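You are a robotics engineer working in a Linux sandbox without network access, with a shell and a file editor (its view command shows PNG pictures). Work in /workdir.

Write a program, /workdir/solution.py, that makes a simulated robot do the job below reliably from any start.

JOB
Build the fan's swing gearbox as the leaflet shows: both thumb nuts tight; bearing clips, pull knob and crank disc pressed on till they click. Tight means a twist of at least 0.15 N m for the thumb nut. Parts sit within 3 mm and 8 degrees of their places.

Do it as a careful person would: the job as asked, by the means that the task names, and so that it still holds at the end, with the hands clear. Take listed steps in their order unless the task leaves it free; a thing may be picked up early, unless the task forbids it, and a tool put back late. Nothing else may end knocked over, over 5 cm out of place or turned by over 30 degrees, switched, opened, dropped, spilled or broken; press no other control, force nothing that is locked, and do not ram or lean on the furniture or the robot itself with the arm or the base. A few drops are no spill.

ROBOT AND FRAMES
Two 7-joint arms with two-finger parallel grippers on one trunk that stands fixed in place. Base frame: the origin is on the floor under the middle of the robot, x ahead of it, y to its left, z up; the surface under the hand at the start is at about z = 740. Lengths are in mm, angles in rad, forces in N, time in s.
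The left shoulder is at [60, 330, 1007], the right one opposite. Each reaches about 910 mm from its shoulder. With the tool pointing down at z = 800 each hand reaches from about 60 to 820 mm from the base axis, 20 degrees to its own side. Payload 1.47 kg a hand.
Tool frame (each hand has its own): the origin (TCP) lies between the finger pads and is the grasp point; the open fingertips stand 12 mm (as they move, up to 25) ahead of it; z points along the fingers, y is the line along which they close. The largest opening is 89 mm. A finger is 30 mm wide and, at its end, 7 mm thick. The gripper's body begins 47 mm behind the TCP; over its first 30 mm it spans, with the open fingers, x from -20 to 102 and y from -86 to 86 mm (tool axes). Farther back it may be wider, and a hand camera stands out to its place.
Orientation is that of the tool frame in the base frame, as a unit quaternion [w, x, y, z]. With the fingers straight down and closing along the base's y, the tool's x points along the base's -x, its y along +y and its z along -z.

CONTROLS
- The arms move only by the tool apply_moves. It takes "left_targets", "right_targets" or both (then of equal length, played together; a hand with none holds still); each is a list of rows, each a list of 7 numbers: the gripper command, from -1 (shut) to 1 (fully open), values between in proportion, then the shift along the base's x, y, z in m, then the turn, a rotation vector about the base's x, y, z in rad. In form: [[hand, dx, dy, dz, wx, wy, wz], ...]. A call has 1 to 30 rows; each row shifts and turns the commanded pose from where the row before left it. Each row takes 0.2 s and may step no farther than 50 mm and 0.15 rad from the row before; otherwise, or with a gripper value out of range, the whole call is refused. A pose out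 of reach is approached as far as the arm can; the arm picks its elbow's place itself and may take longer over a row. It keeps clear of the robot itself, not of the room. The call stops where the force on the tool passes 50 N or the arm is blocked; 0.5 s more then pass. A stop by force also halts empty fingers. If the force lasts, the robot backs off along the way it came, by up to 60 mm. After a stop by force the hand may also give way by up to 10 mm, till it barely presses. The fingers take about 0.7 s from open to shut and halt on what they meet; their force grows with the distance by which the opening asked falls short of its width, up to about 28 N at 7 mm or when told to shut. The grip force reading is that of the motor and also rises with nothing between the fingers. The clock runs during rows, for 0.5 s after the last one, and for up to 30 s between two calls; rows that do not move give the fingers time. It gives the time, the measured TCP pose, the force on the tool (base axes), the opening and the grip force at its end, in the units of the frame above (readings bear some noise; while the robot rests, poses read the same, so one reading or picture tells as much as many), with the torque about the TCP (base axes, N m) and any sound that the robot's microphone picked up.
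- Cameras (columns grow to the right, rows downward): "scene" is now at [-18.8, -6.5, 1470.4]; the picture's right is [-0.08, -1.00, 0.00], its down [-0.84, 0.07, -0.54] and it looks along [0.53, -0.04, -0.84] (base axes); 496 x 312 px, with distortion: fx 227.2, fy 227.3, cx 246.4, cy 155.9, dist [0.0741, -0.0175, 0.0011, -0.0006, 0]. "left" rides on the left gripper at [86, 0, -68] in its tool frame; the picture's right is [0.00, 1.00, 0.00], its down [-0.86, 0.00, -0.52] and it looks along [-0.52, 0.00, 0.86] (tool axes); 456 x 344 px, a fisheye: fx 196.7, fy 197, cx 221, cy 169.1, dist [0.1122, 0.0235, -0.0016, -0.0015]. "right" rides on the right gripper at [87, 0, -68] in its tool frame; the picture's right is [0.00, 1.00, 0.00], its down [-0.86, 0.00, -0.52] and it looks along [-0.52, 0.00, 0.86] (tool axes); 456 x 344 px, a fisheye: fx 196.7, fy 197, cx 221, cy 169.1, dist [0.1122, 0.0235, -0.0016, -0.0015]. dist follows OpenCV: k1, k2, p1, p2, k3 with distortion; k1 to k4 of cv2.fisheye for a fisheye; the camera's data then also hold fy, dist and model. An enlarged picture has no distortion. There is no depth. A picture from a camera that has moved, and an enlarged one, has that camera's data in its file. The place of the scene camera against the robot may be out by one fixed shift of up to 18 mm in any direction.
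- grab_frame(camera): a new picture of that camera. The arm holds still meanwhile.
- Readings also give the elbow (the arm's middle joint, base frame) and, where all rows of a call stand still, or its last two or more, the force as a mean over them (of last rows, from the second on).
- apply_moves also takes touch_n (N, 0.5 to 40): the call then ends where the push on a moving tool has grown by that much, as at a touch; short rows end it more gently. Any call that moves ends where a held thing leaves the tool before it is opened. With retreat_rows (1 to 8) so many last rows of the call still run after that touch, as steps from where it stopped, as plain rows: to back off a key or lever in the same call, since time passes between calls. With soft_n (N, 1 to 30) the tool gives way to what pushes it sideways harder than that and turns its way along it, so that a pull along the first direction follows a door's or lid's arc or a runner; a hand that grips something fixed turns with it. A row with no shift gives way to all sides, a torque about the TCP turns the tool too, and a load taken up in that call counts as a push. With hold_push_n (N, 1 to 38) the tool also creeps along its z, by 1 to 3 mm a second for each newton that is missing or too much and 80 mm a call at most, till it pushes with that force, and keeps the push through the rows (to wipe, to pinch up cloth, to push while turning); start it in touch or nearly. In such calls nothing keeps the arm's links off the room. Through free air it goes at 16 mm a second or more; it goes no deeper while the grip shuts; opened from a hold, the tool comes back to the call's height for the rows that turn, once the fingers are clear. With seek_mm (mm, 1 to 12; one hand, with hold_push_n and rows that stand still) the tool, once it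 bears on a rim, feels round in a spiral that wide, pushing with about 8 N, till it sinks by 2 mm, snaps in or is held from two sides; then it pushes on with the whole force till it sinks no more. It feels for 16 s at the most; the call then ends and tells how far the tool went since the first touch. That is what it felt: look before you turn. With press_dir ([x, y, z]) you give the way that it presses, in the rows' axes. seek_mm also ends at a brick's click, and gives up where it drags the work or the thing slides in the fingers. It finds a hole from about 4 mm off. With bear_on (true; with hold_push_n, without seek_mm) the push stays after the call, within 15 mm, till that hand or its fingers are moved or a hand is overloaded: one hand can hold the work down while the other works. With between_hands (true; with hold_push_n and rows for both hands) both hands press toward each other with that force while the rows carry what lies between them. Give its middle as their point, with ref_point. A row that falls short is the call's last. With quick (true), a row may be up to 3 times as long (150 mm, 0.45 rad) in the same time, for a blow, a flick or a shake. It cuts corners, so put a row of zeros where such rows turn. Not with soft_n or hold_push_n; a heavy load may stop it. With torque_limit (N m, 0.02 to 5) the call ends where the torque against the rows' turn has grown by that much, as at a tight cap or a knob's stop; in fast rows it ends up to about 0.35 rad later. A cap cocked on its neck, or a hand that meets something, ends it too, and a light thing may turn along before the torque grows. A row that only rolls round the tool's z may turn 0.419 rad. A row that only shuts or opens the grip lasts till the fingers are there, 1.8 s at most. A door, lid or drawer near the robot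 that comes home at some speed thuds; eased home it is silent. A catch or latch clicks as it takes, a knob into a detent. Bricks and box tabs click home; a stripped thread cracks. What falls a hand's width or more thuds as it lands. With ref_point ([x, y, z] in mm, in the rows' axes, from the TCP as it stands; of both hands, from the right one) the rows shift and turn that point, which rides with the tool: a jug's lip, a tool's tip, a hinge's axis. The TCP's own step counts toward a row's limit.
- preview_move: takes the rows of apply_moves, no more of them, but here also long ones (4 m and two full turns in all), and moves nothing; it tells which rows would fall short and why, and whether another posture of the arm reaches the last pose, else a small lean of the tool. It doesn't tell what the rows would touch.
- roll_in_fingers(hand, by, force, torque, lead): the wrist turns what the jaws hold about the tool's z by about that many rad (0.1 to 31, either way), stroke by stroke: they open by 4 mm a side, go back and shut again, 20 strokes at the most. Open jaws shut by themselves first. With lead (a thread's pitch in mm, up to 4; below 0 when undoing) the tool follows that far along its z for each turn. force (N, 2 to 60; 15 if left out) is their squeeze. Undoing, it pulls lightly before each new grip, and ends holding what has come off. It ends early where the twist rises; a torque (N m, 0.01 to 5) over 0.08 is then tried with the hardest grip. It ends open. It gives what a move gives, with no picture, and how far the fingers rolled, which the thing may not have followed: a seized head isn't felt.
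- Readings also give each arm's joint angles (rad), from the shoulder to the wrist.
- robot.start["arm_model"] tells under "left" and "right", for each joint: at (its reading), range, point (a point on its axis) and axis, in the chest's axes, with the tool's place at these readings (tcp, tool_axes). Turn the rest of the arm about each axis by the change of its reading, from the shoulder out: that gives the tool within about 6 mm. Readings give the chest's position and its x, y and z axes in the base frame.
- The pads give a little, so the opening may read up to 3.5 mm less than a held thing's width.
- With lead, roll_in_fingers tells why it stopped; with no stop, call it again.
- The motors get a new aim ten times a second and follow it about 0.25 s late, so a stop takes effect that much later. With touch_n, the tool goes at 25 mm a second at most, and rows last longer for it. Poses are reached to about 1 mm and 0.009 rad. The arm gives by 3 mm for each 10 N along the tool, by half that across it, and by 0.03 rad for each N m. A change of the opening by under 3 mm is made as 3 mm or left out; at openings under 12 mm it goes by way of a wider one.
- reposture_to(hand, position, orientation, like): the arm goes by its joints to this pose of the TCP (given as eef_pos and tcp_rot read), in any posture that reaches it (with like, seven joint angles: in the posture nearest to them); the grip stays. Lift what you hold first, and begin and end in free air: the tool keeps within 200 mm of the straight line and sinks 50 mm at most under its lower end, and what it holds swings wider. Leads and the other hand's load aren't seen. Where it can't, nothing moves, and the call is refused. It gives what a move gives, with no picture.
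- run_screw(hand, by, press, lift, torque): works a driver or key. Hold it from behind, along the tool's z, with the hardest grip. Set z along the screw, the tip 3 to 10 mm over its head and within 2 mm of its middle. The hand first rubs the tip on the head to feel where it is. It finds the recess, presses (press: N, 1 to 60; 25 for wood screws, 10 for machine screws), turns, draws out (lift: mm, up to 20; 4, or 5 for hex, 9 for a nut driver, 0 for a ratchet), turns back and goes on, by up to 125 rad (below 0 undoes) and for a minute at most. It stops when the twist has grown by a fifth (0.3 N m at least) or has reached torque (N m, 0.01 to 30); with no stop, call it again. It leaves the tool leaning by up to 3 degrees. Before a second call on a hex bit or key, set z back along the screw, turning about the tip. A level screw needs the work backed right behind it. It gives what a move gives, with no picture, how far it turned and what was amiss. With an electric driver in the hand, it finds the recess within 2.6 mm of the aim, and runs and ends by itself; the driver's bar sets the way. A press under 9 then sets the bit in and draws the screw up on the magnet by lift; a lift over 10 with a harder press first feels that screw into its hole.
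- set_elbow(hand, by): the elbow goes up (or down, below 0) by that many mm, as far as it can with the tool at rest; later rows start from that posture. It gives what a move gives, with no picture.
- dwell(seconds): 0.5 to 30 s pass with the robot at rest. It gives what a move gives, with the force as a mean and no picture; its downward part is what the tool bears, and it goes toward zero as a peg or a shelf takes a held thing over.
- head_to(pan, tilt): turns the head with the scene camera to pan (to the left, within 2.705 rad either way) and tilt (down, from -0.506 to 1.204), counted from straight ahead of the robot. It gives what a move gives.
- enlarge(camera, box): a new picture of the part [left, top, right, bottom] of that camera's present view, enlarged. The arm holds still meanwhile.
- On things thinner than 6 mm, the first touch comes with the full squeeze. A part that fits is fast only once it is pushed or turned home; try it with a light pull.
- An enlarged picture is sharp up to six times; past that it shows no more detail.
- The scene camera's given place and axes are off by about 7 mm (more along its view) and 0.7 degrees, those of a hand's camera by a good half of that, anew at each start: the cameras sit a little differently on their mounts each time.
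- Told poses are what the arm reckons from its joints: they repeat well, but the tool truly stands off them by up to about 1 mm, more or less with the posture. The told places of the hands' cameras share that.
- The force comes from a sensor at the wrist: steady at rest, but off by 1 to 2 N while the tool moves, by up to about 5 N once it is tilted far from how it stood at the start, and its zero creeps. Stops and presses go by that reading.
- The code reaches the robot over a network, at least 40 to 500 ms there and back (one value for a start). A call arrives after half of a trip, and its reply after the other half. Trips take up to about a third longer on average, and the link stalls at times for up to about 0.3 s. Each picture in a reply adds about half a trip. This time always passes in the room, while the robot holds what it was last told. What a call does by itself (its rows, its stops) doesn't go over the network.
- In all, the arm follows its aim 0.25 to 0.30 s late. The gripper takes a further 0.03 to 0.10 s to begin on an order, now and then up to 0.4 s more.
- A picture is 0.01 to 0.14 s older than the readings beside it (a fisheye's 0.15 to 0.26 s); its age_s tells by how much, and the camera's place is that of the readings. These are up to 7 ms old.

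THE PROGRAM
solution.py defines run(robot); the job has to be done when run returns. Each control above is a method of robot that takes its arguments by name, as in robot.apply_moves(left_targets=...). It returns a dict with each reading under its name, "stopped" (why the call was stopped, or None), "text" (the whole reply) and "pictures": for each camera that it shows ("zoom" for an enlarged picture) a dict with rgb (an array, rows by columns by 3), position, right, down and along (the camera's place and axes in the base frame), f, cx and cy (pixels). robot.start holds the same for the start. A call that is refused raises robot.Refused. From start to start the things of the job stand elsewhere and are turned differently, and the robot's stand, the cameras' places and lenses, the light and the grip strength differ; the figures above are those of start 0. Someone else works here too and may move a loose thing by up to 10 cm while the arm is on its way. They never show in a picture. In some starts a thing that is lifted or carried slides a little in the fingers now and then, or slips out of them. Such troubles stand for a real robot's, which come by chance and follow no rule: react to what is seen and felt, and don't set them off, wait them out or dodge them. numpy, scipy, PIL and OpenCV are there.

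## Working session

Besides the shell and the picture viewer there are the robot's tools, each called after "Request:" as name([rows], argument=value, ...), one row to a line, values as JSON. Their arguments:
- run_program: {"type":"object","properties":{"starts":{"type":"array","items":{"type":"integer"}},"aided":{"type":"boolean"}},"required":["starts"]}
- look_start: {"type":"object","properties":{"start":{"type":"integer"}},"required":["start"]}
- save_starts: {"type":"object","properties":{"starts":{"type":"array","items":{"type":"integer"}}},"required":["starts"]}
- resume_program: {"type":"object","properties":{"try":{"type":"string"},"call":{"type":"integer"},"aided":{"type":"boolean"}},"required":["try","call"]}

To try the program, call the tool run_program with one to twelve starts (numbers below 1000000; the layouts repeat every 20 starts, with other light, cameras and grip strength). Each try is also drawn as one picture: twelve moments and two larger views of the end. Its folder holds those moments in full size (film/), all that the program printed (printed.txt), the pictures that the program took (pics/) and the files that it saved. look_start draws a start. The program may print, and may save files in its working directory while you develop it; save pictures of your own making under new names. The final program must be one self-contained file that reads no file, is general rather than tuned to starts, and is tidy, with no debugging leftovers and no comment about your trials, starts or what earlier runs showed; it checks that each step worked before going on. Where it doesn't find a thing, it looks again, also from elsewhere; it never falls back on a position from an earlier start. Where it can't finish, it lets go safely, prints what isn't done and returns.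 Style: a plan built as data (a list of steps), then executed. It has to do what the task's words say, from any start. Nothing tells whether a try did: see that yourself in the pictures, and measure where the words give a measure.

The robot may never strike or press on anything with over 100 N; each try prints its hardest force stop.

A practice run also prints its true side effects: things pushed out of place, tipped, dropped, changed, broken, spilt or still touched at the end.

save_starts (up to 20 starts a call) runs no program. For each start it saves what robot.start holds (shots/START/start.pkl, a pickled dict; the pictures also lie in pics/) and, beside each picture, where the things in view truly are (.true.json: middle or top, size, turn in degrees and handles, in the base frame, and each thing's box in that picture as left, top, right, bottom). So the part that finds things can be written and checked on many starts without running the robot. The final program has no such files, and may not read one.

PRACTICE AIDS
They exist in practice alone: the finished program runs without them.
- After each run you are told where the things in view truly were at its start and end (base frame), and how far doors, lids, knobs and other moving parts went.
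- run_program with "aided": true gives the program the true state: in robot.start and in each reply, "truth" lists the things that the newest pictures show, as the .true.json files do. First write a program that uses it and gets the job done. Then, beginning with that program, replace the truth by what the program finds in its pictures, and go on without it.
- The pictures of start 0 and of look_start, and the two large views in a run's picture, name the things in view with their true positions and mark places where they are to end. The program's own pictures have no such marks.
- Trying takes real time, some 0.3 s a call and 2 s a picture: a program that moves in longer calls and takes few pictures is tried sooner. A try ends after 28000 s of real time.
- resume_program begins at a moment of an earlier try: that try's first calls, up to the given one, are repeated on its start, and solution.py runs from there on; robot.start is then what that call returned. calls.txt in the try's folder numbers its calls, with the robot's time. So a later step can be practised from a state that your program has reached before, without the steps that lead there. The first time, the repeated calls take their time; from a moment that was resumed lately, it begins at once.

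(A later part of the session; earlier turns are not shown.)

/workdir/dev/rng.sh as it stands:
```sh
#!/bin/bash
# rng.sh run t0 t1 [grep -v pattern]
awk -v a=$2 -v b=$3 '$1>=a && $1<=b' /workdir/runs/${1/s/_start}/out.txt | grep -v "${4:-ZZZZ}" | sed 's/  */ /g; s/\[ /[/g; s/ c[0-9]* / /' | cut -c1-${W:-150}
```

View /workdir/pics/m.png

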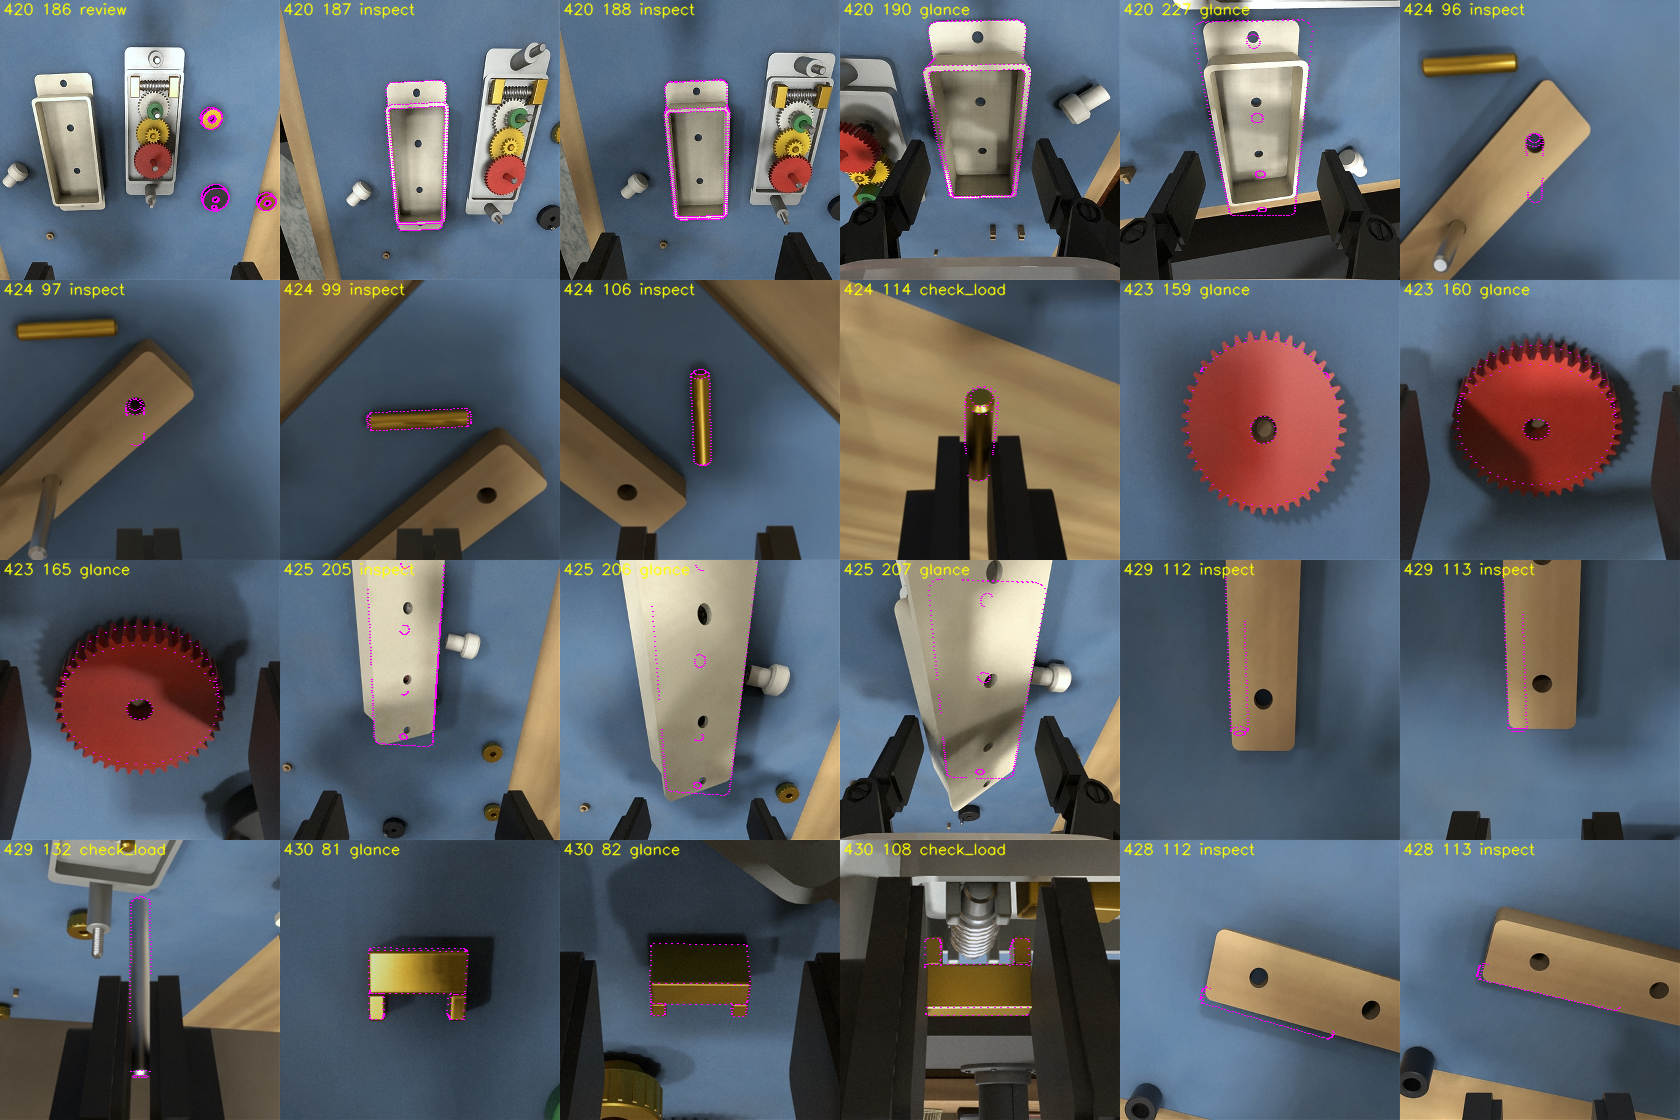

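```bash
cd /workdir && grep "red gear" runs/049_start423/out.txt | sed 's/  */ /g' | cut -c1-180 | head -20; echo; grep -h "track glance large red" runs/04[4-9]*/out.txt | sed 's/  */ /g; s/.*ev \[ *//; s/\].*//' | awk '{printf "%.2f %s\n",$1+0.5*$2,$0}' | sort -n | head -12; echo; grep -h "not where it was" runs/04[4-9]*/out.txt | sed 's/.*: the //' | sort | uniq -c; for f in runs/049_start421 runs/049_start423 runs/048_start411 runs/048_start401 runs/048_start405; do grep -B1 "not where it was" $f/out.txt | grep track | sed 's/  */ /g' | cut -c1-170 | head -3; done
```

```text
 236 c122 v33 locate large red gear at [ 453.5 -144.3 756.6] lean 7 yaw -78.6 err [ 1.5 0.7 -0.4] ev [ 0.7 0.66 477.87] merit 11.6 OK 22.8s
1180 c619 v158 STEP put on the red gear real 2103 cpu 233
1180 c619 v158 grasp large red gear 1.28 right w39 o53 pitch 180 tip [3. 0. 8.] tool [ 453.4 -143.8 776.8] yaw -79 tilt 7 1.0s
1203 c630 v159 track glance large red gear at [ 454.7 -144.8 756.6] lean 7 yaw -77.5 err [ 2.7 0.2 -0.4] ev [ 0.76 0.62 243.89] moved [ 1.16 -0.45 0. ]
1208 c633 v160 track glance large red gear at [ 454.3 -144.6 756.6] lean 7 yaw -77.5 err [ 2.3 0.4 -0.4] ev [ 0.32 0.38 230.03] moved [-0.39 0.17 0. ]
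1208 c633 v160 PRINT Trying to put on the red gear: the large red gear is not where it was.
1221 c642 v163 locate large red gear at [ 455. -145.3 755.8] lean 5 yaw -79.4 err [ 3. -0.3 -1.2] ev [ 0.7 0.61 435.32] merit 10.8 OK 2.8s
1221 c642 v163 grasp large red gear 1.36 right w39 o53 pitch 180 tip [3. 0. 8.] tool [ 455.2 -146.6 775.9] yaw 101 tilt 5 0.9s
1232 c646 v164 track glance large red gear at [ 453.6 -144.7 755.8] lean 5 yaw -259.2 err [ 1.6 0.3 -1.2] ev [ 0.79 0.6 233.98] moved [-1.41 0.59 0. ]
1240 c651 v165 track glance large red gear at [ 453.8 -144.9 755.8] lean 5 yaw -259.4 err [ 1.8 0.1 -1.2] ev [ 0.38 0.4 229.7 ] moved [ 0.25 -0.24 0. ]
1240 c651 v165 PRINT Trying to put on the red gear: the large red gear is not where it was.
1253 c660 v168 locate large red gear at [ 453.6 -144.6 756.8] lean 0 yaw -215.7 err [ 1.6 0.4 -0.2] ev [ 0.7 0.68 483.39] merit 13.0 OK 4.1s
1253 c660 v168 grasp large red gear 1.14 right w39 o53 pitch 180 tip [3. 0. 9.] tool [ 451.7 -142.3 775.7] yaw -51 tilt 0 1.9s
1267 c665 v169 track glance large red gear at [ 455. -144.7 756.8] lean 0 yaw -50.7 err [ 3. 0.3 -0.2] ev [ 0.83 0.63 214.65] moved [ 1.34 -0.07 0. ]
1273 c668 v170 track glance large red gear at [ 453.8 -145. 756.8] lean 0 yaw -50.7 err [ 1.8 -0. -0.2] ev [ 0.62 0.6 229.53] moved [-1.19 -0.32 0. ]
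1312 c693 v177 MEASURE large red gear True miss [-0.9 0.2 0.7] ang 1.8 ev [ 0.64 0.76 382.74] err [ 2.2 -0.2 0.5]

0.51 0.32 0.38 230.03
0.52 0.28 0.47 231.53
0.58 0.38 0.4 229.7 
0.76 0.45 0.62 195.21
0.80 0.51 0.58 229.13
0.82 0.52 0.6 227.87
0.83 0.55 0.55 227.18
0.84 0.55 0.59 228.08
0.86 0.55 0.63 229.4 
0.86 0.56 0.61 228.47
0.89 0.57 0.64 228.52
0.91 0.57 0.69 228.78

      9 bearing clip is not where it was.
     20 gear cover is not where it was.
      1 gearbox is not where it was.
      3 large red gear is not where it was.
      3 long steel axle is not where it was.
      6 steel worm is not where it was.
      2 thumb nut is not where it was.
      1 white worm wheel is not where it was.
      3 yellow double gear is not where it was.
1142 c554 v148 track glance yellow double gear at [692.3 165.5 751.9] lean 0 yaw 0.0 err [-27.7 36.5 -0.1] ev [ 0.14 0.01 283.26] moved [-0.21 -0.63 0. ]
1208 c633 v160 track glance large red gear at [ 454.3 -144.6 756.6] lean 7 yaw -77.5 err [ 2.3 0.4 -0.4] ev [ 0.32 0.38 230.03] moved [-0.39 0.17 0. ]
1240 c651 v165 track glance large red gear at [ 453.8 -144.9 755.8] lean 5 yaw -259.4 err [ 1.8 0.1 -1.2] ev [ 0.38 0.4 229.7 ] moved [ 0.25 -0.24 0. ]
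2426 c1154 v260 track glance thumb nut at [616.4 68.8 795.6] lean 0 yaw -180.0 err [28.4 -3.2 0.6] ev [ 0.06 0. 136.59] moved [ 3.38 -4.28 0. ]
 830 c421 v121 track glance white worm wheel at [254.3 342. 756.5] lean 0 yaw -179.2 err [-17.7 51. 0.5] ev [ 0.17 0.03 242.83] moved [0.91 0.49 0. ]
 478 c191 v63 track glance steel worm at [442.2 83.3 752.9] lean 0 yaw 70.9 err [47.2 78.3 -0.1] ev [ 0.09 0. 172.35] moved [-1.85 1.75 0. ]
1157 c501 v149 track glance bearing clip at [552.2 92.1 765.3] lean 74 yaw 44.5 err [-3.8 -3.9 -2.7] ev [ 0.45 0.23 95.59] moved [-7.46 3.23 0. ]
1577 c661 v203 track glance bearing clip at [558.1 96. 779.6] lean 22 yaw -177.5 err [ 2.1 -0. 11.6] ev [ 0.4 0.13 82.08] moved [-0.39 0.43 0. ]
 727 c288 v90 track glance bearing clip at [496.5 74.1 753.8] lean 0 yaw -171.6 err [-56.5 51.1 -0.2] ev [ 0.03 0. 122.21] moved [ 0.27 -0.15 0. ]
2092 c884 v235 track glance gear cover at [440.8 7.3 797.7] lean 4 yaw -90.3 err [-4.2 7.3 9.7] ev [ 0.37 0.42 437.13] moved [-5.92 5.53 0. ]
2197 c909 v244 track glance gear cover at [443.4 -9. 797.9] lean 5 yaw 89.4 err [-1.6 -9. 9.9] ev [ 0.35 0.4 467.33] moved [-3.11 -5.41 0. ]
```

```bash
cd /workdir && W=170 dev/rng.sh 049s430 589 935 "set_elbow\| then\|track review\|feel" | head -40; echo; W=170 dev/rng.sh 049s429 786 940 "set_elbow\| then\|track review" | head -40; W=200 dev/rng.sh 049s424 703 710
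```

```text
 589 v79 PRINT Trying to put on the first bearing clip: TEST DROP.
 597 v80 grasp bearing clip none 0.2s
 597 v80 grasp bearing clip 6.13 left w19 o33 pitch 75 tip [1.7 0. 12. ] tool [482.5 -66.1 778.2] yaw -135 tilt -15 8.3s
 616 v81 track glance bearing clip at [473.4 -74.9 752.3] lean 90 yaw -135.0 err [-0.6 0.1 0.3] ev [0.78 0.86 121.65] moved [-0.18 0.23 0. ]
 621 v82 track glance bearing clip at [473.1 -75.2 752.3] lean 90 yaw -134.8 err [-0.9 -0.2 0.3] ev [0.85 0.93 117.16] moved [-0.29 -0.34 0. ]
 624 v82 opening 18.5 asked 11.6 N 27.8
 629 v83 load [-0.1 -0. -0.2] pitch -0.0 [0.86 0.91 88.17] err [-0.4 -0.1 0. ]
 629 v83 goal [440.5 4.2 775.6] yaw 15 tilt 57 lean 18 0.2s
 645 v84 load [0.2 -0. 0.2] pitch -0.0 [0.86 0.91 89.2 ] err [-0.7 -0.7 -0.3]
 663 v86 locate bearing clip at [423.7 -1.2 753.8] lean 0 yaw 15.1 err [-0.3 -0.2 -0.2] ev [0.73 0.91 203.63] merit 11.2 OK 4.7s
 663 v86 grasp bearing clip 1.02 left w19 o33 pitch -0 tip [6. 0. 3.9] tool [429.5 0.4 776.9] yaw 15 tilt -0 0.1s
 672 v87 track glance bearing clip at [423.9 -1. 753.8] lean 0 yaw 15.0 err [-0.1 0. -0.2] ev [0.7 0.91 95.51] moved [0.23 0.22 0. ]
 677 v88 track glance bearing clip at [423.6 -1.1 753.8] lean 0 yaw 15.2 err [-0.4 -0.1 -0.2] ev [0.81 0.94 120.63] moved [-0.37 -0.16 0. ]
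 680 v88 opening 18.5 asked 11.6 N 27.9
 683 v89 load [0.7 -0. 0.7] pitch 0.0 [0.75 0.91 93.89] err [-1.5 0.5 0.4]
 683 v89 goal [562.1 46.5 793.6] yaw 0 tilt -0 lean 0 0.0s
 688 v89 PRINT Trying to put on the first bearing clip: TEST DROP.
 698 v92 locate bearing clip at [587.9 40.1 752.4] lean 90 yaw -179.7 err [-0.1 0.1 0.4] ev [0.75 0.96 256.75] merit 12.6 OK 6.5s
 698 v92 grasp bearing clip none 0.0s
 698 v92 grasp bearing clip 9.34 left w19 o33 pitch -90 tip [0. 0. 5.4] tool [587.5 40.1 777.3] yaw 0 tilt 0 3.4s
 711 v93 track glance bearing clip at [588. 40.1 752.4] lean 90 yaw 0.8 err [-0. 0.1 0.4] ev [0.77 0.92 125.02] moved [0.08 -0.02 0. ]
 716 v94 track glance bearing clip at [587.3 40.4 752.4] lean 90 yaw 0.6 err [-0.7 0.4 0.4] ev [0.83 0.94 144.67] moved [-0.67 0.25 0. ]
 720 v94 opening 18.5 asked 11.6 N 27.8
 723 v95 load [-0. -0.1 -0. ] pitch 0.0 [0.75 0.9 121.98] err [-0.8 0.3 0.3]
 723 v95 goal [421.5 38.9 777.3] yaw 45 tilt -0 lean 90 0.0s
 731 v96 load [0.2 0. 0.2] pitch 0.0 [0.75 0.91 116. ] err [-1. -0.3 0.4]
 733 v96 STOPPED apply_moves stopped in row 4 (left hand): the held thing left the tool; the commanded pose is now the measured one
 733 v96 PRINT Trying to put on the first bearing clip: the bearing clip slipped from the fingers.
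 744 v99 locate yellow double gear at [618.6 78.9 759.9] lean 0 yaw 59.5 err [-0.4 -0.1 -0.1] ev [0.63 0.75 563.82] merit 14.4 OK 13.5s
 762 v101 locate bearing clip at [420.5 38.4 752.4] lean 90 yaw -134.8 err [-0.5 0.4 0.4] ev [0.68 0.79 257.01] merit 10.3 OK 5.9s
 762 v101 grasp bearing clip 4.83 left w19 o33 pitch -30 tip [-11.4 0. 2.6] tool [433.5 51.5 776.2] yaw 45 tilt 60 0.1s
 773 v102 track glance bearing clip at [419.8 38.2 752.4] lean 90 yaw 44.5 err [-1.2 0.2 0.4] ev [0.68 0.52 124.89] moved [-0.69 -0.24 0. ]
 780 v103 track glance bearing clip at [420.5 38. 752.4] lean 90 yaw 44.9 err [-0.5 -0. 0.4] ev [0.66 0.59 121.98] moved [0.64 -0.22 0. ]
 783 v103 opening 18.5 asked 11.6 N 28.2
 786 v104 load [-0.1 -0. -0.1] pitch -0.0 [0.81 0.63 104.39] err [-0.1 -0.2 0. ]
 786 v104 goal [578.9 46.9 787.5] yaw -180 tilt -30 lean 0 0.0s
 794 v105 track glance gearbox at [536.4 0.3 774.5] lean 0 yaw -89.9 err ? ev [0.79 0.98 2297.9 ] moved [0.47 -0.23 -0.02]
 800 v106 load [-0.2 0. -0.3] pitch -0.0 [0.8 0.88 103.63] err [-0.8 -0.2 0.3]
 805 v107 track glance gearbox at [536.6 -0.5 774.7] lean 0 yaw -89.8 err [-0.4 -0.5 0.7] ev [0.64 0.48 1629.78] moved [0.18 -0.75 0.17]
 805 v108 load [-0.4 0. -0.4] pitch -0.0 [0.78 0.86 102.55] err [-1.1 -0.3 0.3]

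 786 v110 PRINT Trying to put in the first steel axle: TEST DROP.
 795 v113 locate long steel axle at [653.3 136.2 763.5] lean 60 yaw -87.5 err [-8.7 -72.8 -11.5] ev [0.51 0.01 226.41] merit 1.5 no 3.2s
 802 v115 locate long steel axle at [654. 150.2 774.5] lean 58 yaw -87.2 err [-8. -58.8 -0.5] ev [0.43 0.02 261.39] merit 0.5 no 2.4s
 802 v115 grasp long steel axle 0.63 left w6 o20 pitch -0 tip [0. 0. 36.5] tool [661.5 210. 809.1] yaw 84 tilt 0 0.3s
 813 v116 track glance long steel axle at [661. 209.9 775. ] lean 0 yaw 83.8 err [-1. 0.9 0. ] ev [0.75 0.54 57.31] moved [-0.5 -0.07 0. ]
 816 v116 feel free tips [-257.8 72.3 57.9] miss [-0.3 -0.2 -0.6] F [-0.2 0.2 -0.3]
 816 v117 track glance long steel axle at [662.1 210.5 775. ] lean 0 yaw 83.8 err [0.1 1.5 0. ] ev [0.77 0.36 91.74] moved [1.1 0.57 0. ]
 818 v117 feel free tips [-258.8 73.7 35.8] miss [0.1 0.2 -0.4] F [0.1 0.3 -0.1]
 820 v117 opening 6.0 asked 0 N 27.0
 825 v118 load [0.2 0. 0.1] pitch 0.0 [0.61 0.3 66.07] err [0. 1.4 -0.1]
 825 v118 goal [587.1 -22.5 810.9] yaw -90 tilt -0 lean 0 0.0s
 835 v118 PRINT Trying to put in the first steel axle: TEST DROP.
 849 v121 locate long steel axle at [653.4 136.5 763.6] lean 60 yaw -87.5 err [65.4 159.5 -0.4] ev [0.49 0.01 226.83] merit 1.2 no 2.2s
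 855 v123 locate long steel axle at [671.3 162.2 754. ] lean 64 yaw -91.7 err [83.3 185.2 -10. ] ev [0.56 -0.06 178.17] merit 1.5 no 2.3s
 863 v125 locate long steel axle at [670.9 204.5 761.7] lean 58 yaw -92.0 err [82.9 227.5 -2.3] ev [0.5 -0. 229.02] merit 1.3 no 1.8s
 873 v127 locate long steel axle at [516.1 -98.4 750.9] lean 90 yaw -70.4 err [0.1 0.6 -0.1] ev [0.69 0.67 262.89] merit 9.6 OK 3.6s
 873 v127 grasp long steel axle 7.49 right w6 o20 pitch -30 tip [-10.1 0. 41. ] tool [504.3 -65.2 773.4] yaw 110 tilt 60 3.8s
 873 v127 grasp long steel axle none 0.0s
 899 v128 track glance long steel axle at [515.2 -98.2 750.9] lean 90 yaw -248.9 err [-0.8 0.8 -0.1] ev [0.6 0.52 130.86] moved [-0.9 0.18 0. ]
 906 v128 feel free tips [39. -76.4 22.2] miss [0.2 -0.6 -0.5] F [0.4 -1.5 2.5]
 906 v129 track glance long steel axle at [514.3 -98.9 750.9] lean 90 yaw -250.1 err [-1.7 0.1 -0.1] ev [0.55 0.55 117.63] moved [-0.9 -0.66 0. ]
 907 v129 feel free tips [39.2 -76.6 12.8] miss [0.6 -0.2 -0.2] F [0.9 -0.6 4.2]
 908 v129 opening 6.0 asked 0 N 27.1
 914 v130 load [0. -0. 0.] pitch -0.0 [0.38 0.23 90.97] err [-1.2 -0.1 0.3]
 914 v130 goal [581.6 -0.4 812.8] yaw -75 tilt -30 lean 0 0.0s
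 929 v131 track glance gearbox at [586.1 -47.7 774.5] lean 0 yaw -89.9 err ? ev [0.69 0.98 2173.58] moved [-0.97 -0.18 -0.03]
 933 v132 load [0. -0.1 0. ] pitch -0.0 [0.34 0.39 88.48] err [-0.9 1.4 -0.6]
 938 v132 feel TOUCH part [-24.9 0.4 45.6] low 18.6 miss [0.5 -0.5 3.9] F [0.5 -0.5 2.3]
 938 v132 PRINT Trying to put in the first steel axle: something is in the way of the hand.
 703 v100 feel free tips [-173.2 111.6 16.8] miss [-0.4 0.4 0.1] F [-0.6 0.3 -0.1]
 703 v101 track glance short brass axle at [645.1 169.7 750.9] lean 90 yaw -132.3 err [-0.9 -0.3 -0.1] ev [0.68 0.54 72.1 ] moved [-0.33 -0.27 0. ]
 705 v101 feel TOUCH tips [-172.6 111.9 7.8] miss [0.2 0. 1.3] F [-0.7 0.7 0.4]
 709 v101 PRINT Trying to put in the brass axle: the fingers did not shut on the short brass axle.
```

```bash
cd /workdir && ls && wc -l src/*.py && cat dev/build.sh && cat src/i_crew.py
```

```text
__pycache__
bak
dev
pics
runs
shots
solution.py
src
start0
   120 src/a_base.py
    73 src/b_kin.py
   147 src/c_shape.py
   186 src/d_parts.py
   459 src/e_vision.py
   193 src/f_hand.py
   228 src/g_bench.py
   162 src/h_plan.py
   286 src/i_crew.py
   340 src/j_fit.py
    51 src/y_plan.py
    22 src/z_run.py
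  2267 total
#!/bin/bash
# build.sh [clean|extra]
cd /workdir; cat src/*.py > solution.py
[ "$1" = clean ] || cat dev/harness.py >> solution.py
[ "$1" = extra ] && cat dev/extra.py >> solution.py
python3 -m py_compile solution.py
# ---------------------------------------------------------------- getting about and finding things

class Scout:
    """Moves the hands over the table, one at a time, and keeps the bench's record up to date."""

    def __init__(self, robot):
        self.robot = robot
        self.sounds = []
        self.hands = [Hand(robot, side, self.sounds) for side in ("left", "right")]
        self.hand = self.hands[0]
        self.bench = None
        self.surveys = 0
        self.last_place = None

    @contextmanager
    def trying(self, words):
        """Reports a setback, and lets the work go on."""
        try:
            yield
        except (Setback, self.robot.Refused) as setback:
            print(f"Trying to {words}: {setback}.")

    def get_ready(self):
        """Parks the arms, finds the board and the case, and calibrates the hands' cameras on the case."""
        for hand in self.hands:
            above = upright(hand.aim, max(hand.aim[2, 3], hand.parking[2, 3]))
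            hand.move(line(hand.aim, above, 40) + line(above, hand.parking, 45, hand.sweep_to(hand.parking)))
        self.bench = overview(self.robot)
        for hand in self.hands:
            self.calibrate(hand)
        self.survey()

    def use(self, hand):
        """Makes a hand the working one, and parks the other."""
        if hand is not self.hand:
            self.travel(self.hand.parking)
            self.hand = hand

    def balls(self):
        """The working hand with its load."""
        balls = hand_balls(round(self.hand.opening))
        if self.hand.load:
            points = self.hand.load.points[::3]
            balls = np.r_[balls, np.c_[points, np.zeros(len(points))]]
        return balls

    def cruising_height(self, tool):
        """The height of the TCP at which the hand and its load pass over everything, tilted or not."""
        balls = self.balls()
        tilts = line(upright(tool, tool[2, 3]), tool, 50) + [upright(tool, 0)]
        return self.bench.tallest() + 12 - min((balls[:, :3] @ pose[2, :3] - balls[:, 3]).min() for pose in tilts)

    def raised(self, tool, extra=0.0):
        return shift(Z * max(self.cruising_height(tool) + extra - tool[2, 3], 0)) @ tool

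    def way_to(self, goal):
        """Up, across with the tool pointing down, and down to a goal; the tool tilts only on the spot."""
        hand = self.hand
        if gap_between(hand.aim, goal) < 12:
            return line(hand.aim, goal, 6)
        stride = 25 if hand.load else 45
        for extra in (0, 40, 90, 150, 230):
            start, end = self.raised(hand.aim, extra), self.raised(goal, extra)
            first, last = levelled(start, hand.shoulder), levelled(end, hand.shoulder)
            legs = [line(start, first, stride), line(first, last, stride, hand.sweep_to(last)), line(last, end, stride)]
            if gap_between(start, end) < 1:
                return line(hand.aim, goal, 20)
            if self.bench.clearance(self.balls(), np.array(sum(legs, []))).min() > 0:
                legs = [line(hand.aim, start, 20), *legs, line(end, goal, 20)]
                return [pose for leg in legs for pose in leg + leg[-1:] * (len(leg) > 1)]
        raise Setback("there is no free way for the hand")

    def travel(self, goal):
        if not (self.hand.move(self.way_to(goal)) and self.hand.straighten()):
            self.hand.untangle()
            if not self.hand.move(self.way_to(goal)):
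                self.hand.fall_short(goal)

    def rise(self):
        self.travel(self.raised(self.hand.aim))

    def stations(self, place, heights, aheads):
        """A hand, and tool poses from which its camera, at one of the heights, has a place the given ways ahead."""
        found, rank = [], 0
        for aside, height, ways in itertools.product((0, 0.7, -0.7), heights, aheads):
            for hand in [self.hand] if self.hand.load else self.hands:
                seen = hand.mount[:3, 3] + [[-way, aside * height, height] for way in ways]
                balls = self.balls() if hand is self.hand else hand_balls(round(hand.opening))
                for spin in () if hand.load_hides(seen) else SPINS:
                    poses = [with_point_at(spin @ attitude(0), point, place) for point in seen]
                    cost = max(map(hand.strain, poses))
                    if cost < 4 and self.bench.clearance(balls, np.array(poses), limit=15).min() > 10:
                        cost += 0.3 * rank + 0.3 * abs(hand.sweep_to(poses[0])) + (hand is not self.hand)
                        found.append((cost, hand, poses))
            if found and min(cost for cost, _, _ in found) < 1.2 + 0.3 * rank:
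                break
            rank += bool(found)
        if not found:
            raise Setback("a place is out of the cameras' reach")
        return min(found, key=lambda choice: choice[0])[1:]

    def views_of(self, place, size, heights, aheads, screens=()):
        hand, poses = self.stations(place, heights, aheads)
        self.use(hand)
        views = []
        for pose in poses:
            self.travel(pose)
            views.append(self.look(place, size, screens))
        return views

    def look(self, place, size, screens=()):
        hand = self.hand
        return hand.look(place, size, [*screens] + ([hand.load.moved(hand.pose)] if hand.load else []))

    def wide_view(self, place, size):
        return self.views_of(np.r_[place[:2], BOARD_Z], size, (330, 280), ([100], [60], [170], [240]))[0]

    def calibrate(self, hand):
        """Works out how a hand's camera really sits, from views of the case all round."""
        bench = self.bench
        self.use(hand)
        for height in (135, 165, 150):
            views, cases = [], []
            for yaw, tilt in ((90, 0), (90, -25), (45, 0), (150, 0), (-150, 0), (-90, 0)):
                pose = shift(bench.gearbox.pose[:3, 3] + Z * height) @ attitude(hand.sense * yaw * DEG, tilt * DEG)
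                if posture(hand.side, pose)[0] > 3 or bench.clearance(self.balls(), pose, limit=25)[0] < 20:
                    continue
                self.travel(pose)
                view = hand.look(carry(bench.gearbox.pose, Z * 15), 200 if views else 240)
                hand.camera.balance(view)
                yaws, radius = ([0], 25) if views else ([0, 3, -3, 177, 180, 183], 40)
                case = loose_fit(bench.gearbox, view, np.array(yaws) * DEG, radius, 1.0)
                if evidence(case, [view])[0] > 0.55:
                    if not views:
                        self.follow_case(case.pose)
                    views.append(view)
                    cases.append(case)
            if len(views) >= 4:
                correction, case, misfit = hand_eye(views, cases)
                if misfit < 0.45:
                    hand.camera.correction = correction
                    self.follow_case(case)
                    return
        raise CannotFinish(f"the {hand.side} camera does not show the gear case clearly")

    def follow_case(self, pose):
        """Takes a better sight of the case as one of the board and the leaflet, too."""
        bench = self.bench
        slide = shift((pose[:3, 3] - bench.gearbox.pose[:3, 3]) * [1, 1, 0])
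        bench.board, bench.leaflet = bench.board.moved(slide), bench.leaflet.moved(slide)
        bench.gearbox.pose = on_board(pose)

    def survey(self, strictness=1.0):
        """Looks over the whole board, each time from other places, and makes a new list of the loose parts."""
        bench = self.bench
        aside = np.array([np.cos(2.4 * self.surveys), np.sin(2.4 * self.surveys), 0]) * 45 * (self.surveys > 0)
        size = 300 if self.surveys else 240
        self.surveys += 1
        views = []
        for row, y in enumerate(np.linspace(-360, 360, 5)):
            for x in (-150, 0, 150)[::(-1) ** row]:
                with self.trying("look over the board"):
                    views.append(self.wide_view(carry(bench.board.pose, [x, y, 0]) + aside, size))
        board = refine(refine(bench.board, views, [5, 5, 0, 0, 0, 0.02], 14), views, [2, 2, 0, 0, 0, 0.01], 3)
        bench.leaflet = bench.leaflet.moved(board.pose @ inverse(bench.board.pose))
        bench.board = board
        bench.loose = []
        self.identify(views, strictness)

    def missing(self):
        """The kinds of which a part is neither fitted, nor held, nor known to lie somewhere."""
        known = [thing.kind for thing in [*self.bench.fitted.values(), *self.bench.loose, self.hand.load] if thing]
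        return [kind for kind in KINDS if known.count(kind) < kind.number]

    def identify(self, views, strictness=1.0):
        """Takes a close look at whatever in the views may be a missing part."""
        for kind in self.missing():
            for place in sightings(self.bench, kind, views)[:7]:
                if kind in self.missing() and all(thing.distance(place[None], 3)[0] > 2 for thing in self.bench.loose):
                    self.inspect(place, kind, strictness=strictness)

    def inspect(self, place, expected, radius=14, strictness=1.0):
        """Looks closely at a place, and records the missing part that lies there, if any."""
        bench, big = self.bench, expected is COVER
        views = []
        with self.trying(f"look for the {expected.name}"):
            views = self.views_of(place, 250 if big else 62 + 2 * radius, (240, 200) if big else (170,),
                                  ([20, 90], [5, 55], [70, 140], [120, 190])[:3 + big], bench.near(place, 45))
        if not views:
            return
        for view in views:
            view.disregard(bench.gearbox)
        on_gearbox = bench.on_gearbox(expected, place)
        highest, strictness = (bench.tallest(), 0.9 * strictness) if on_gearbox else (BOARD_Z + 6, strictness)
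        middle = views[0].project(place + grid((14, 14, 0), 1.0))[None]
        found = []
        for kind in sorted(self.missing(), key=lambda kind: kind is not expected):
            may_be = (kind is COVER) == big and sample(views[0].map(likeness, kind.colour), middle).mean() > 0.05
            if kind is expected or may_be:
                score, thing = locate(kind, views, place, 80 if big else radius, highest, bench.has_room,
                                      bench.slopes(kind, place))
                edges, colour, _ = evidence(thing, views) if thing else (0, 0, 0)
                plain = (edges > 0.52 if on_gearbox else colour > 0.08) and borne_out(thing, views, strictness)
                if plain and not explained(thing, views, bench.known_parts()):
                    found.append((score, thing))
                    if kind is expected and borne_out(thing, views, 1.3):
                        break
        if found:
            bench.loose.append(highest_scoring(found)[1])

    def review(self, place):
        """Brings the record of all that lies round a place up to date."""
        bench = self.bench
        view = self.wide_view(place, 300)
        if view.shows(bench.gearbox.middle, 60):
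            self.find_gearbox(view)
        for thing in [thing for thing in bench.loose if view.shows(thing.points).all()]:
            if not borne_out(track(thing, [view], 2), [view], 0.7):
                bench.loose.remove(thing)
        self.identify([view])

    def find_gearbox(self, view):
        """Finds the gearbox again in a view or, failing that, in further views of its surroundings."""
        gearbox = self.bench.gearbox
        seen = track(gearbox, [view], 8)
        for aside in (0 * X, 90 * Y, -90 * Y, 80 * X, -80 * X):
            if not borne_out(seen, [view]):
                view = self.wide_view(gearbox.middle + aside, 380)
                seen = level_fit(gearbox.moved(shift(aside)), view, np.arange(-60, 61, 4) * DEG, 120, 2.0)
        if borne_out(seen, [view]):
            gearbox.pose = seen.pose

    def searches(self, kind):
        """Looks for a part ever more widely, and pauses after each look."""
        yield
        if self.last_place is not None:
            yield self.inspect(self.last_place, kind, 22)
            yield self.review(self.last_place)
        yield self.survey()
        for x in (-54, -18, 18, 54):
            yield self.inspect(carry(self.bench.gearbox.pose, [x, 0, 15]), kind, 26, 0.95)
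        for strictness in (0.9, 0.8):
            yield self.survey(strictness)

    def find(self, kind):
        """The nearest loose part of a kind."""
        for _ in self.searches(kind):
            known = [thing for thing in self.bench.loose if thing.kind is kind]
            if known:
                return min(known, key=lambda thing: norm(thing.middle - self.hand.pose[:3, 3]))
        raise CannotFinish(f"the {kind.name} is nowhere in sight")

    def spot(self, thing, place, tool):
        """Finds a thing again, looking down on a place of it with the hand turned about as in a tool pose."""
        hand = self.hand
        self.last_place = place
        level = self.raised(upright(tool, place[2] + 50))
        choices = []
        for yaw, (x, y) in itertools.product((0, 0.7, -0.7, 1.5, -1.5), ((70, 0), (30, 0), (20, 115), (20, -115))):
            pose = with_point_at(turn(Z * yaw) @ level, [x, y, level[2, 3] - place[2]], place)
            if not hand.load_hides(carry(inverse(pose), [place])) and self.bench.clearance(self.balls(), pose)[0] > 3:
                choices.append((max(hand.strain(pose), 1.5) + 0.3 * len(choices), pose))
        pose = min(choices + [(12, None)], key=lambda choice: choice[0])[1]
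        if pose is None:
            raise Setback(f"there is no good view of the {thing.kind.name}")
        self.travel(pose)
        self.bench.gearbox.pose[2, 3] = BOARD_Z
        self.glance(thing, 7, (2, 2, 0, 0, 0, 0.1))

    def glance(self, thing, radius=3, spread=(0.5, 0.5, 0, 0, 0, 0.02), strictness=0.75):
        """Finds a thing again from where the hand is; the new fit is taken if it is borne out so strictly."""
        bench = self.bench
        view = self.look(thing.middle, 1.9 * thing.kind.shape.reach + 30, bench.near(thing.middle, 45, thing))
        on_gearbox = thing is not bench.gearbox and bench.on_gearbox(thing.kind, thing.middle)
        if on_gearbox:
            view.disregard(bench.gearbox)
        if Outline(view, thing).lengths.sum() < 2.5 * thing.kind.shape.reach and radius < 5:
            return
        seen = track(thing, [view], radius, spread + np.r_[Z, 0 * Z] * 0.05 * (thing is bench.gearbox))
        if not borne_out(seen, [view], 0.55 if on_gearbox else 0.75):
            bench.forget(thing)
            raise Setback(f"the {thing.kind.name} is not where it was")
        if borne_out(seen, [view], strictness):
            thing.pose = seen.pose
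```

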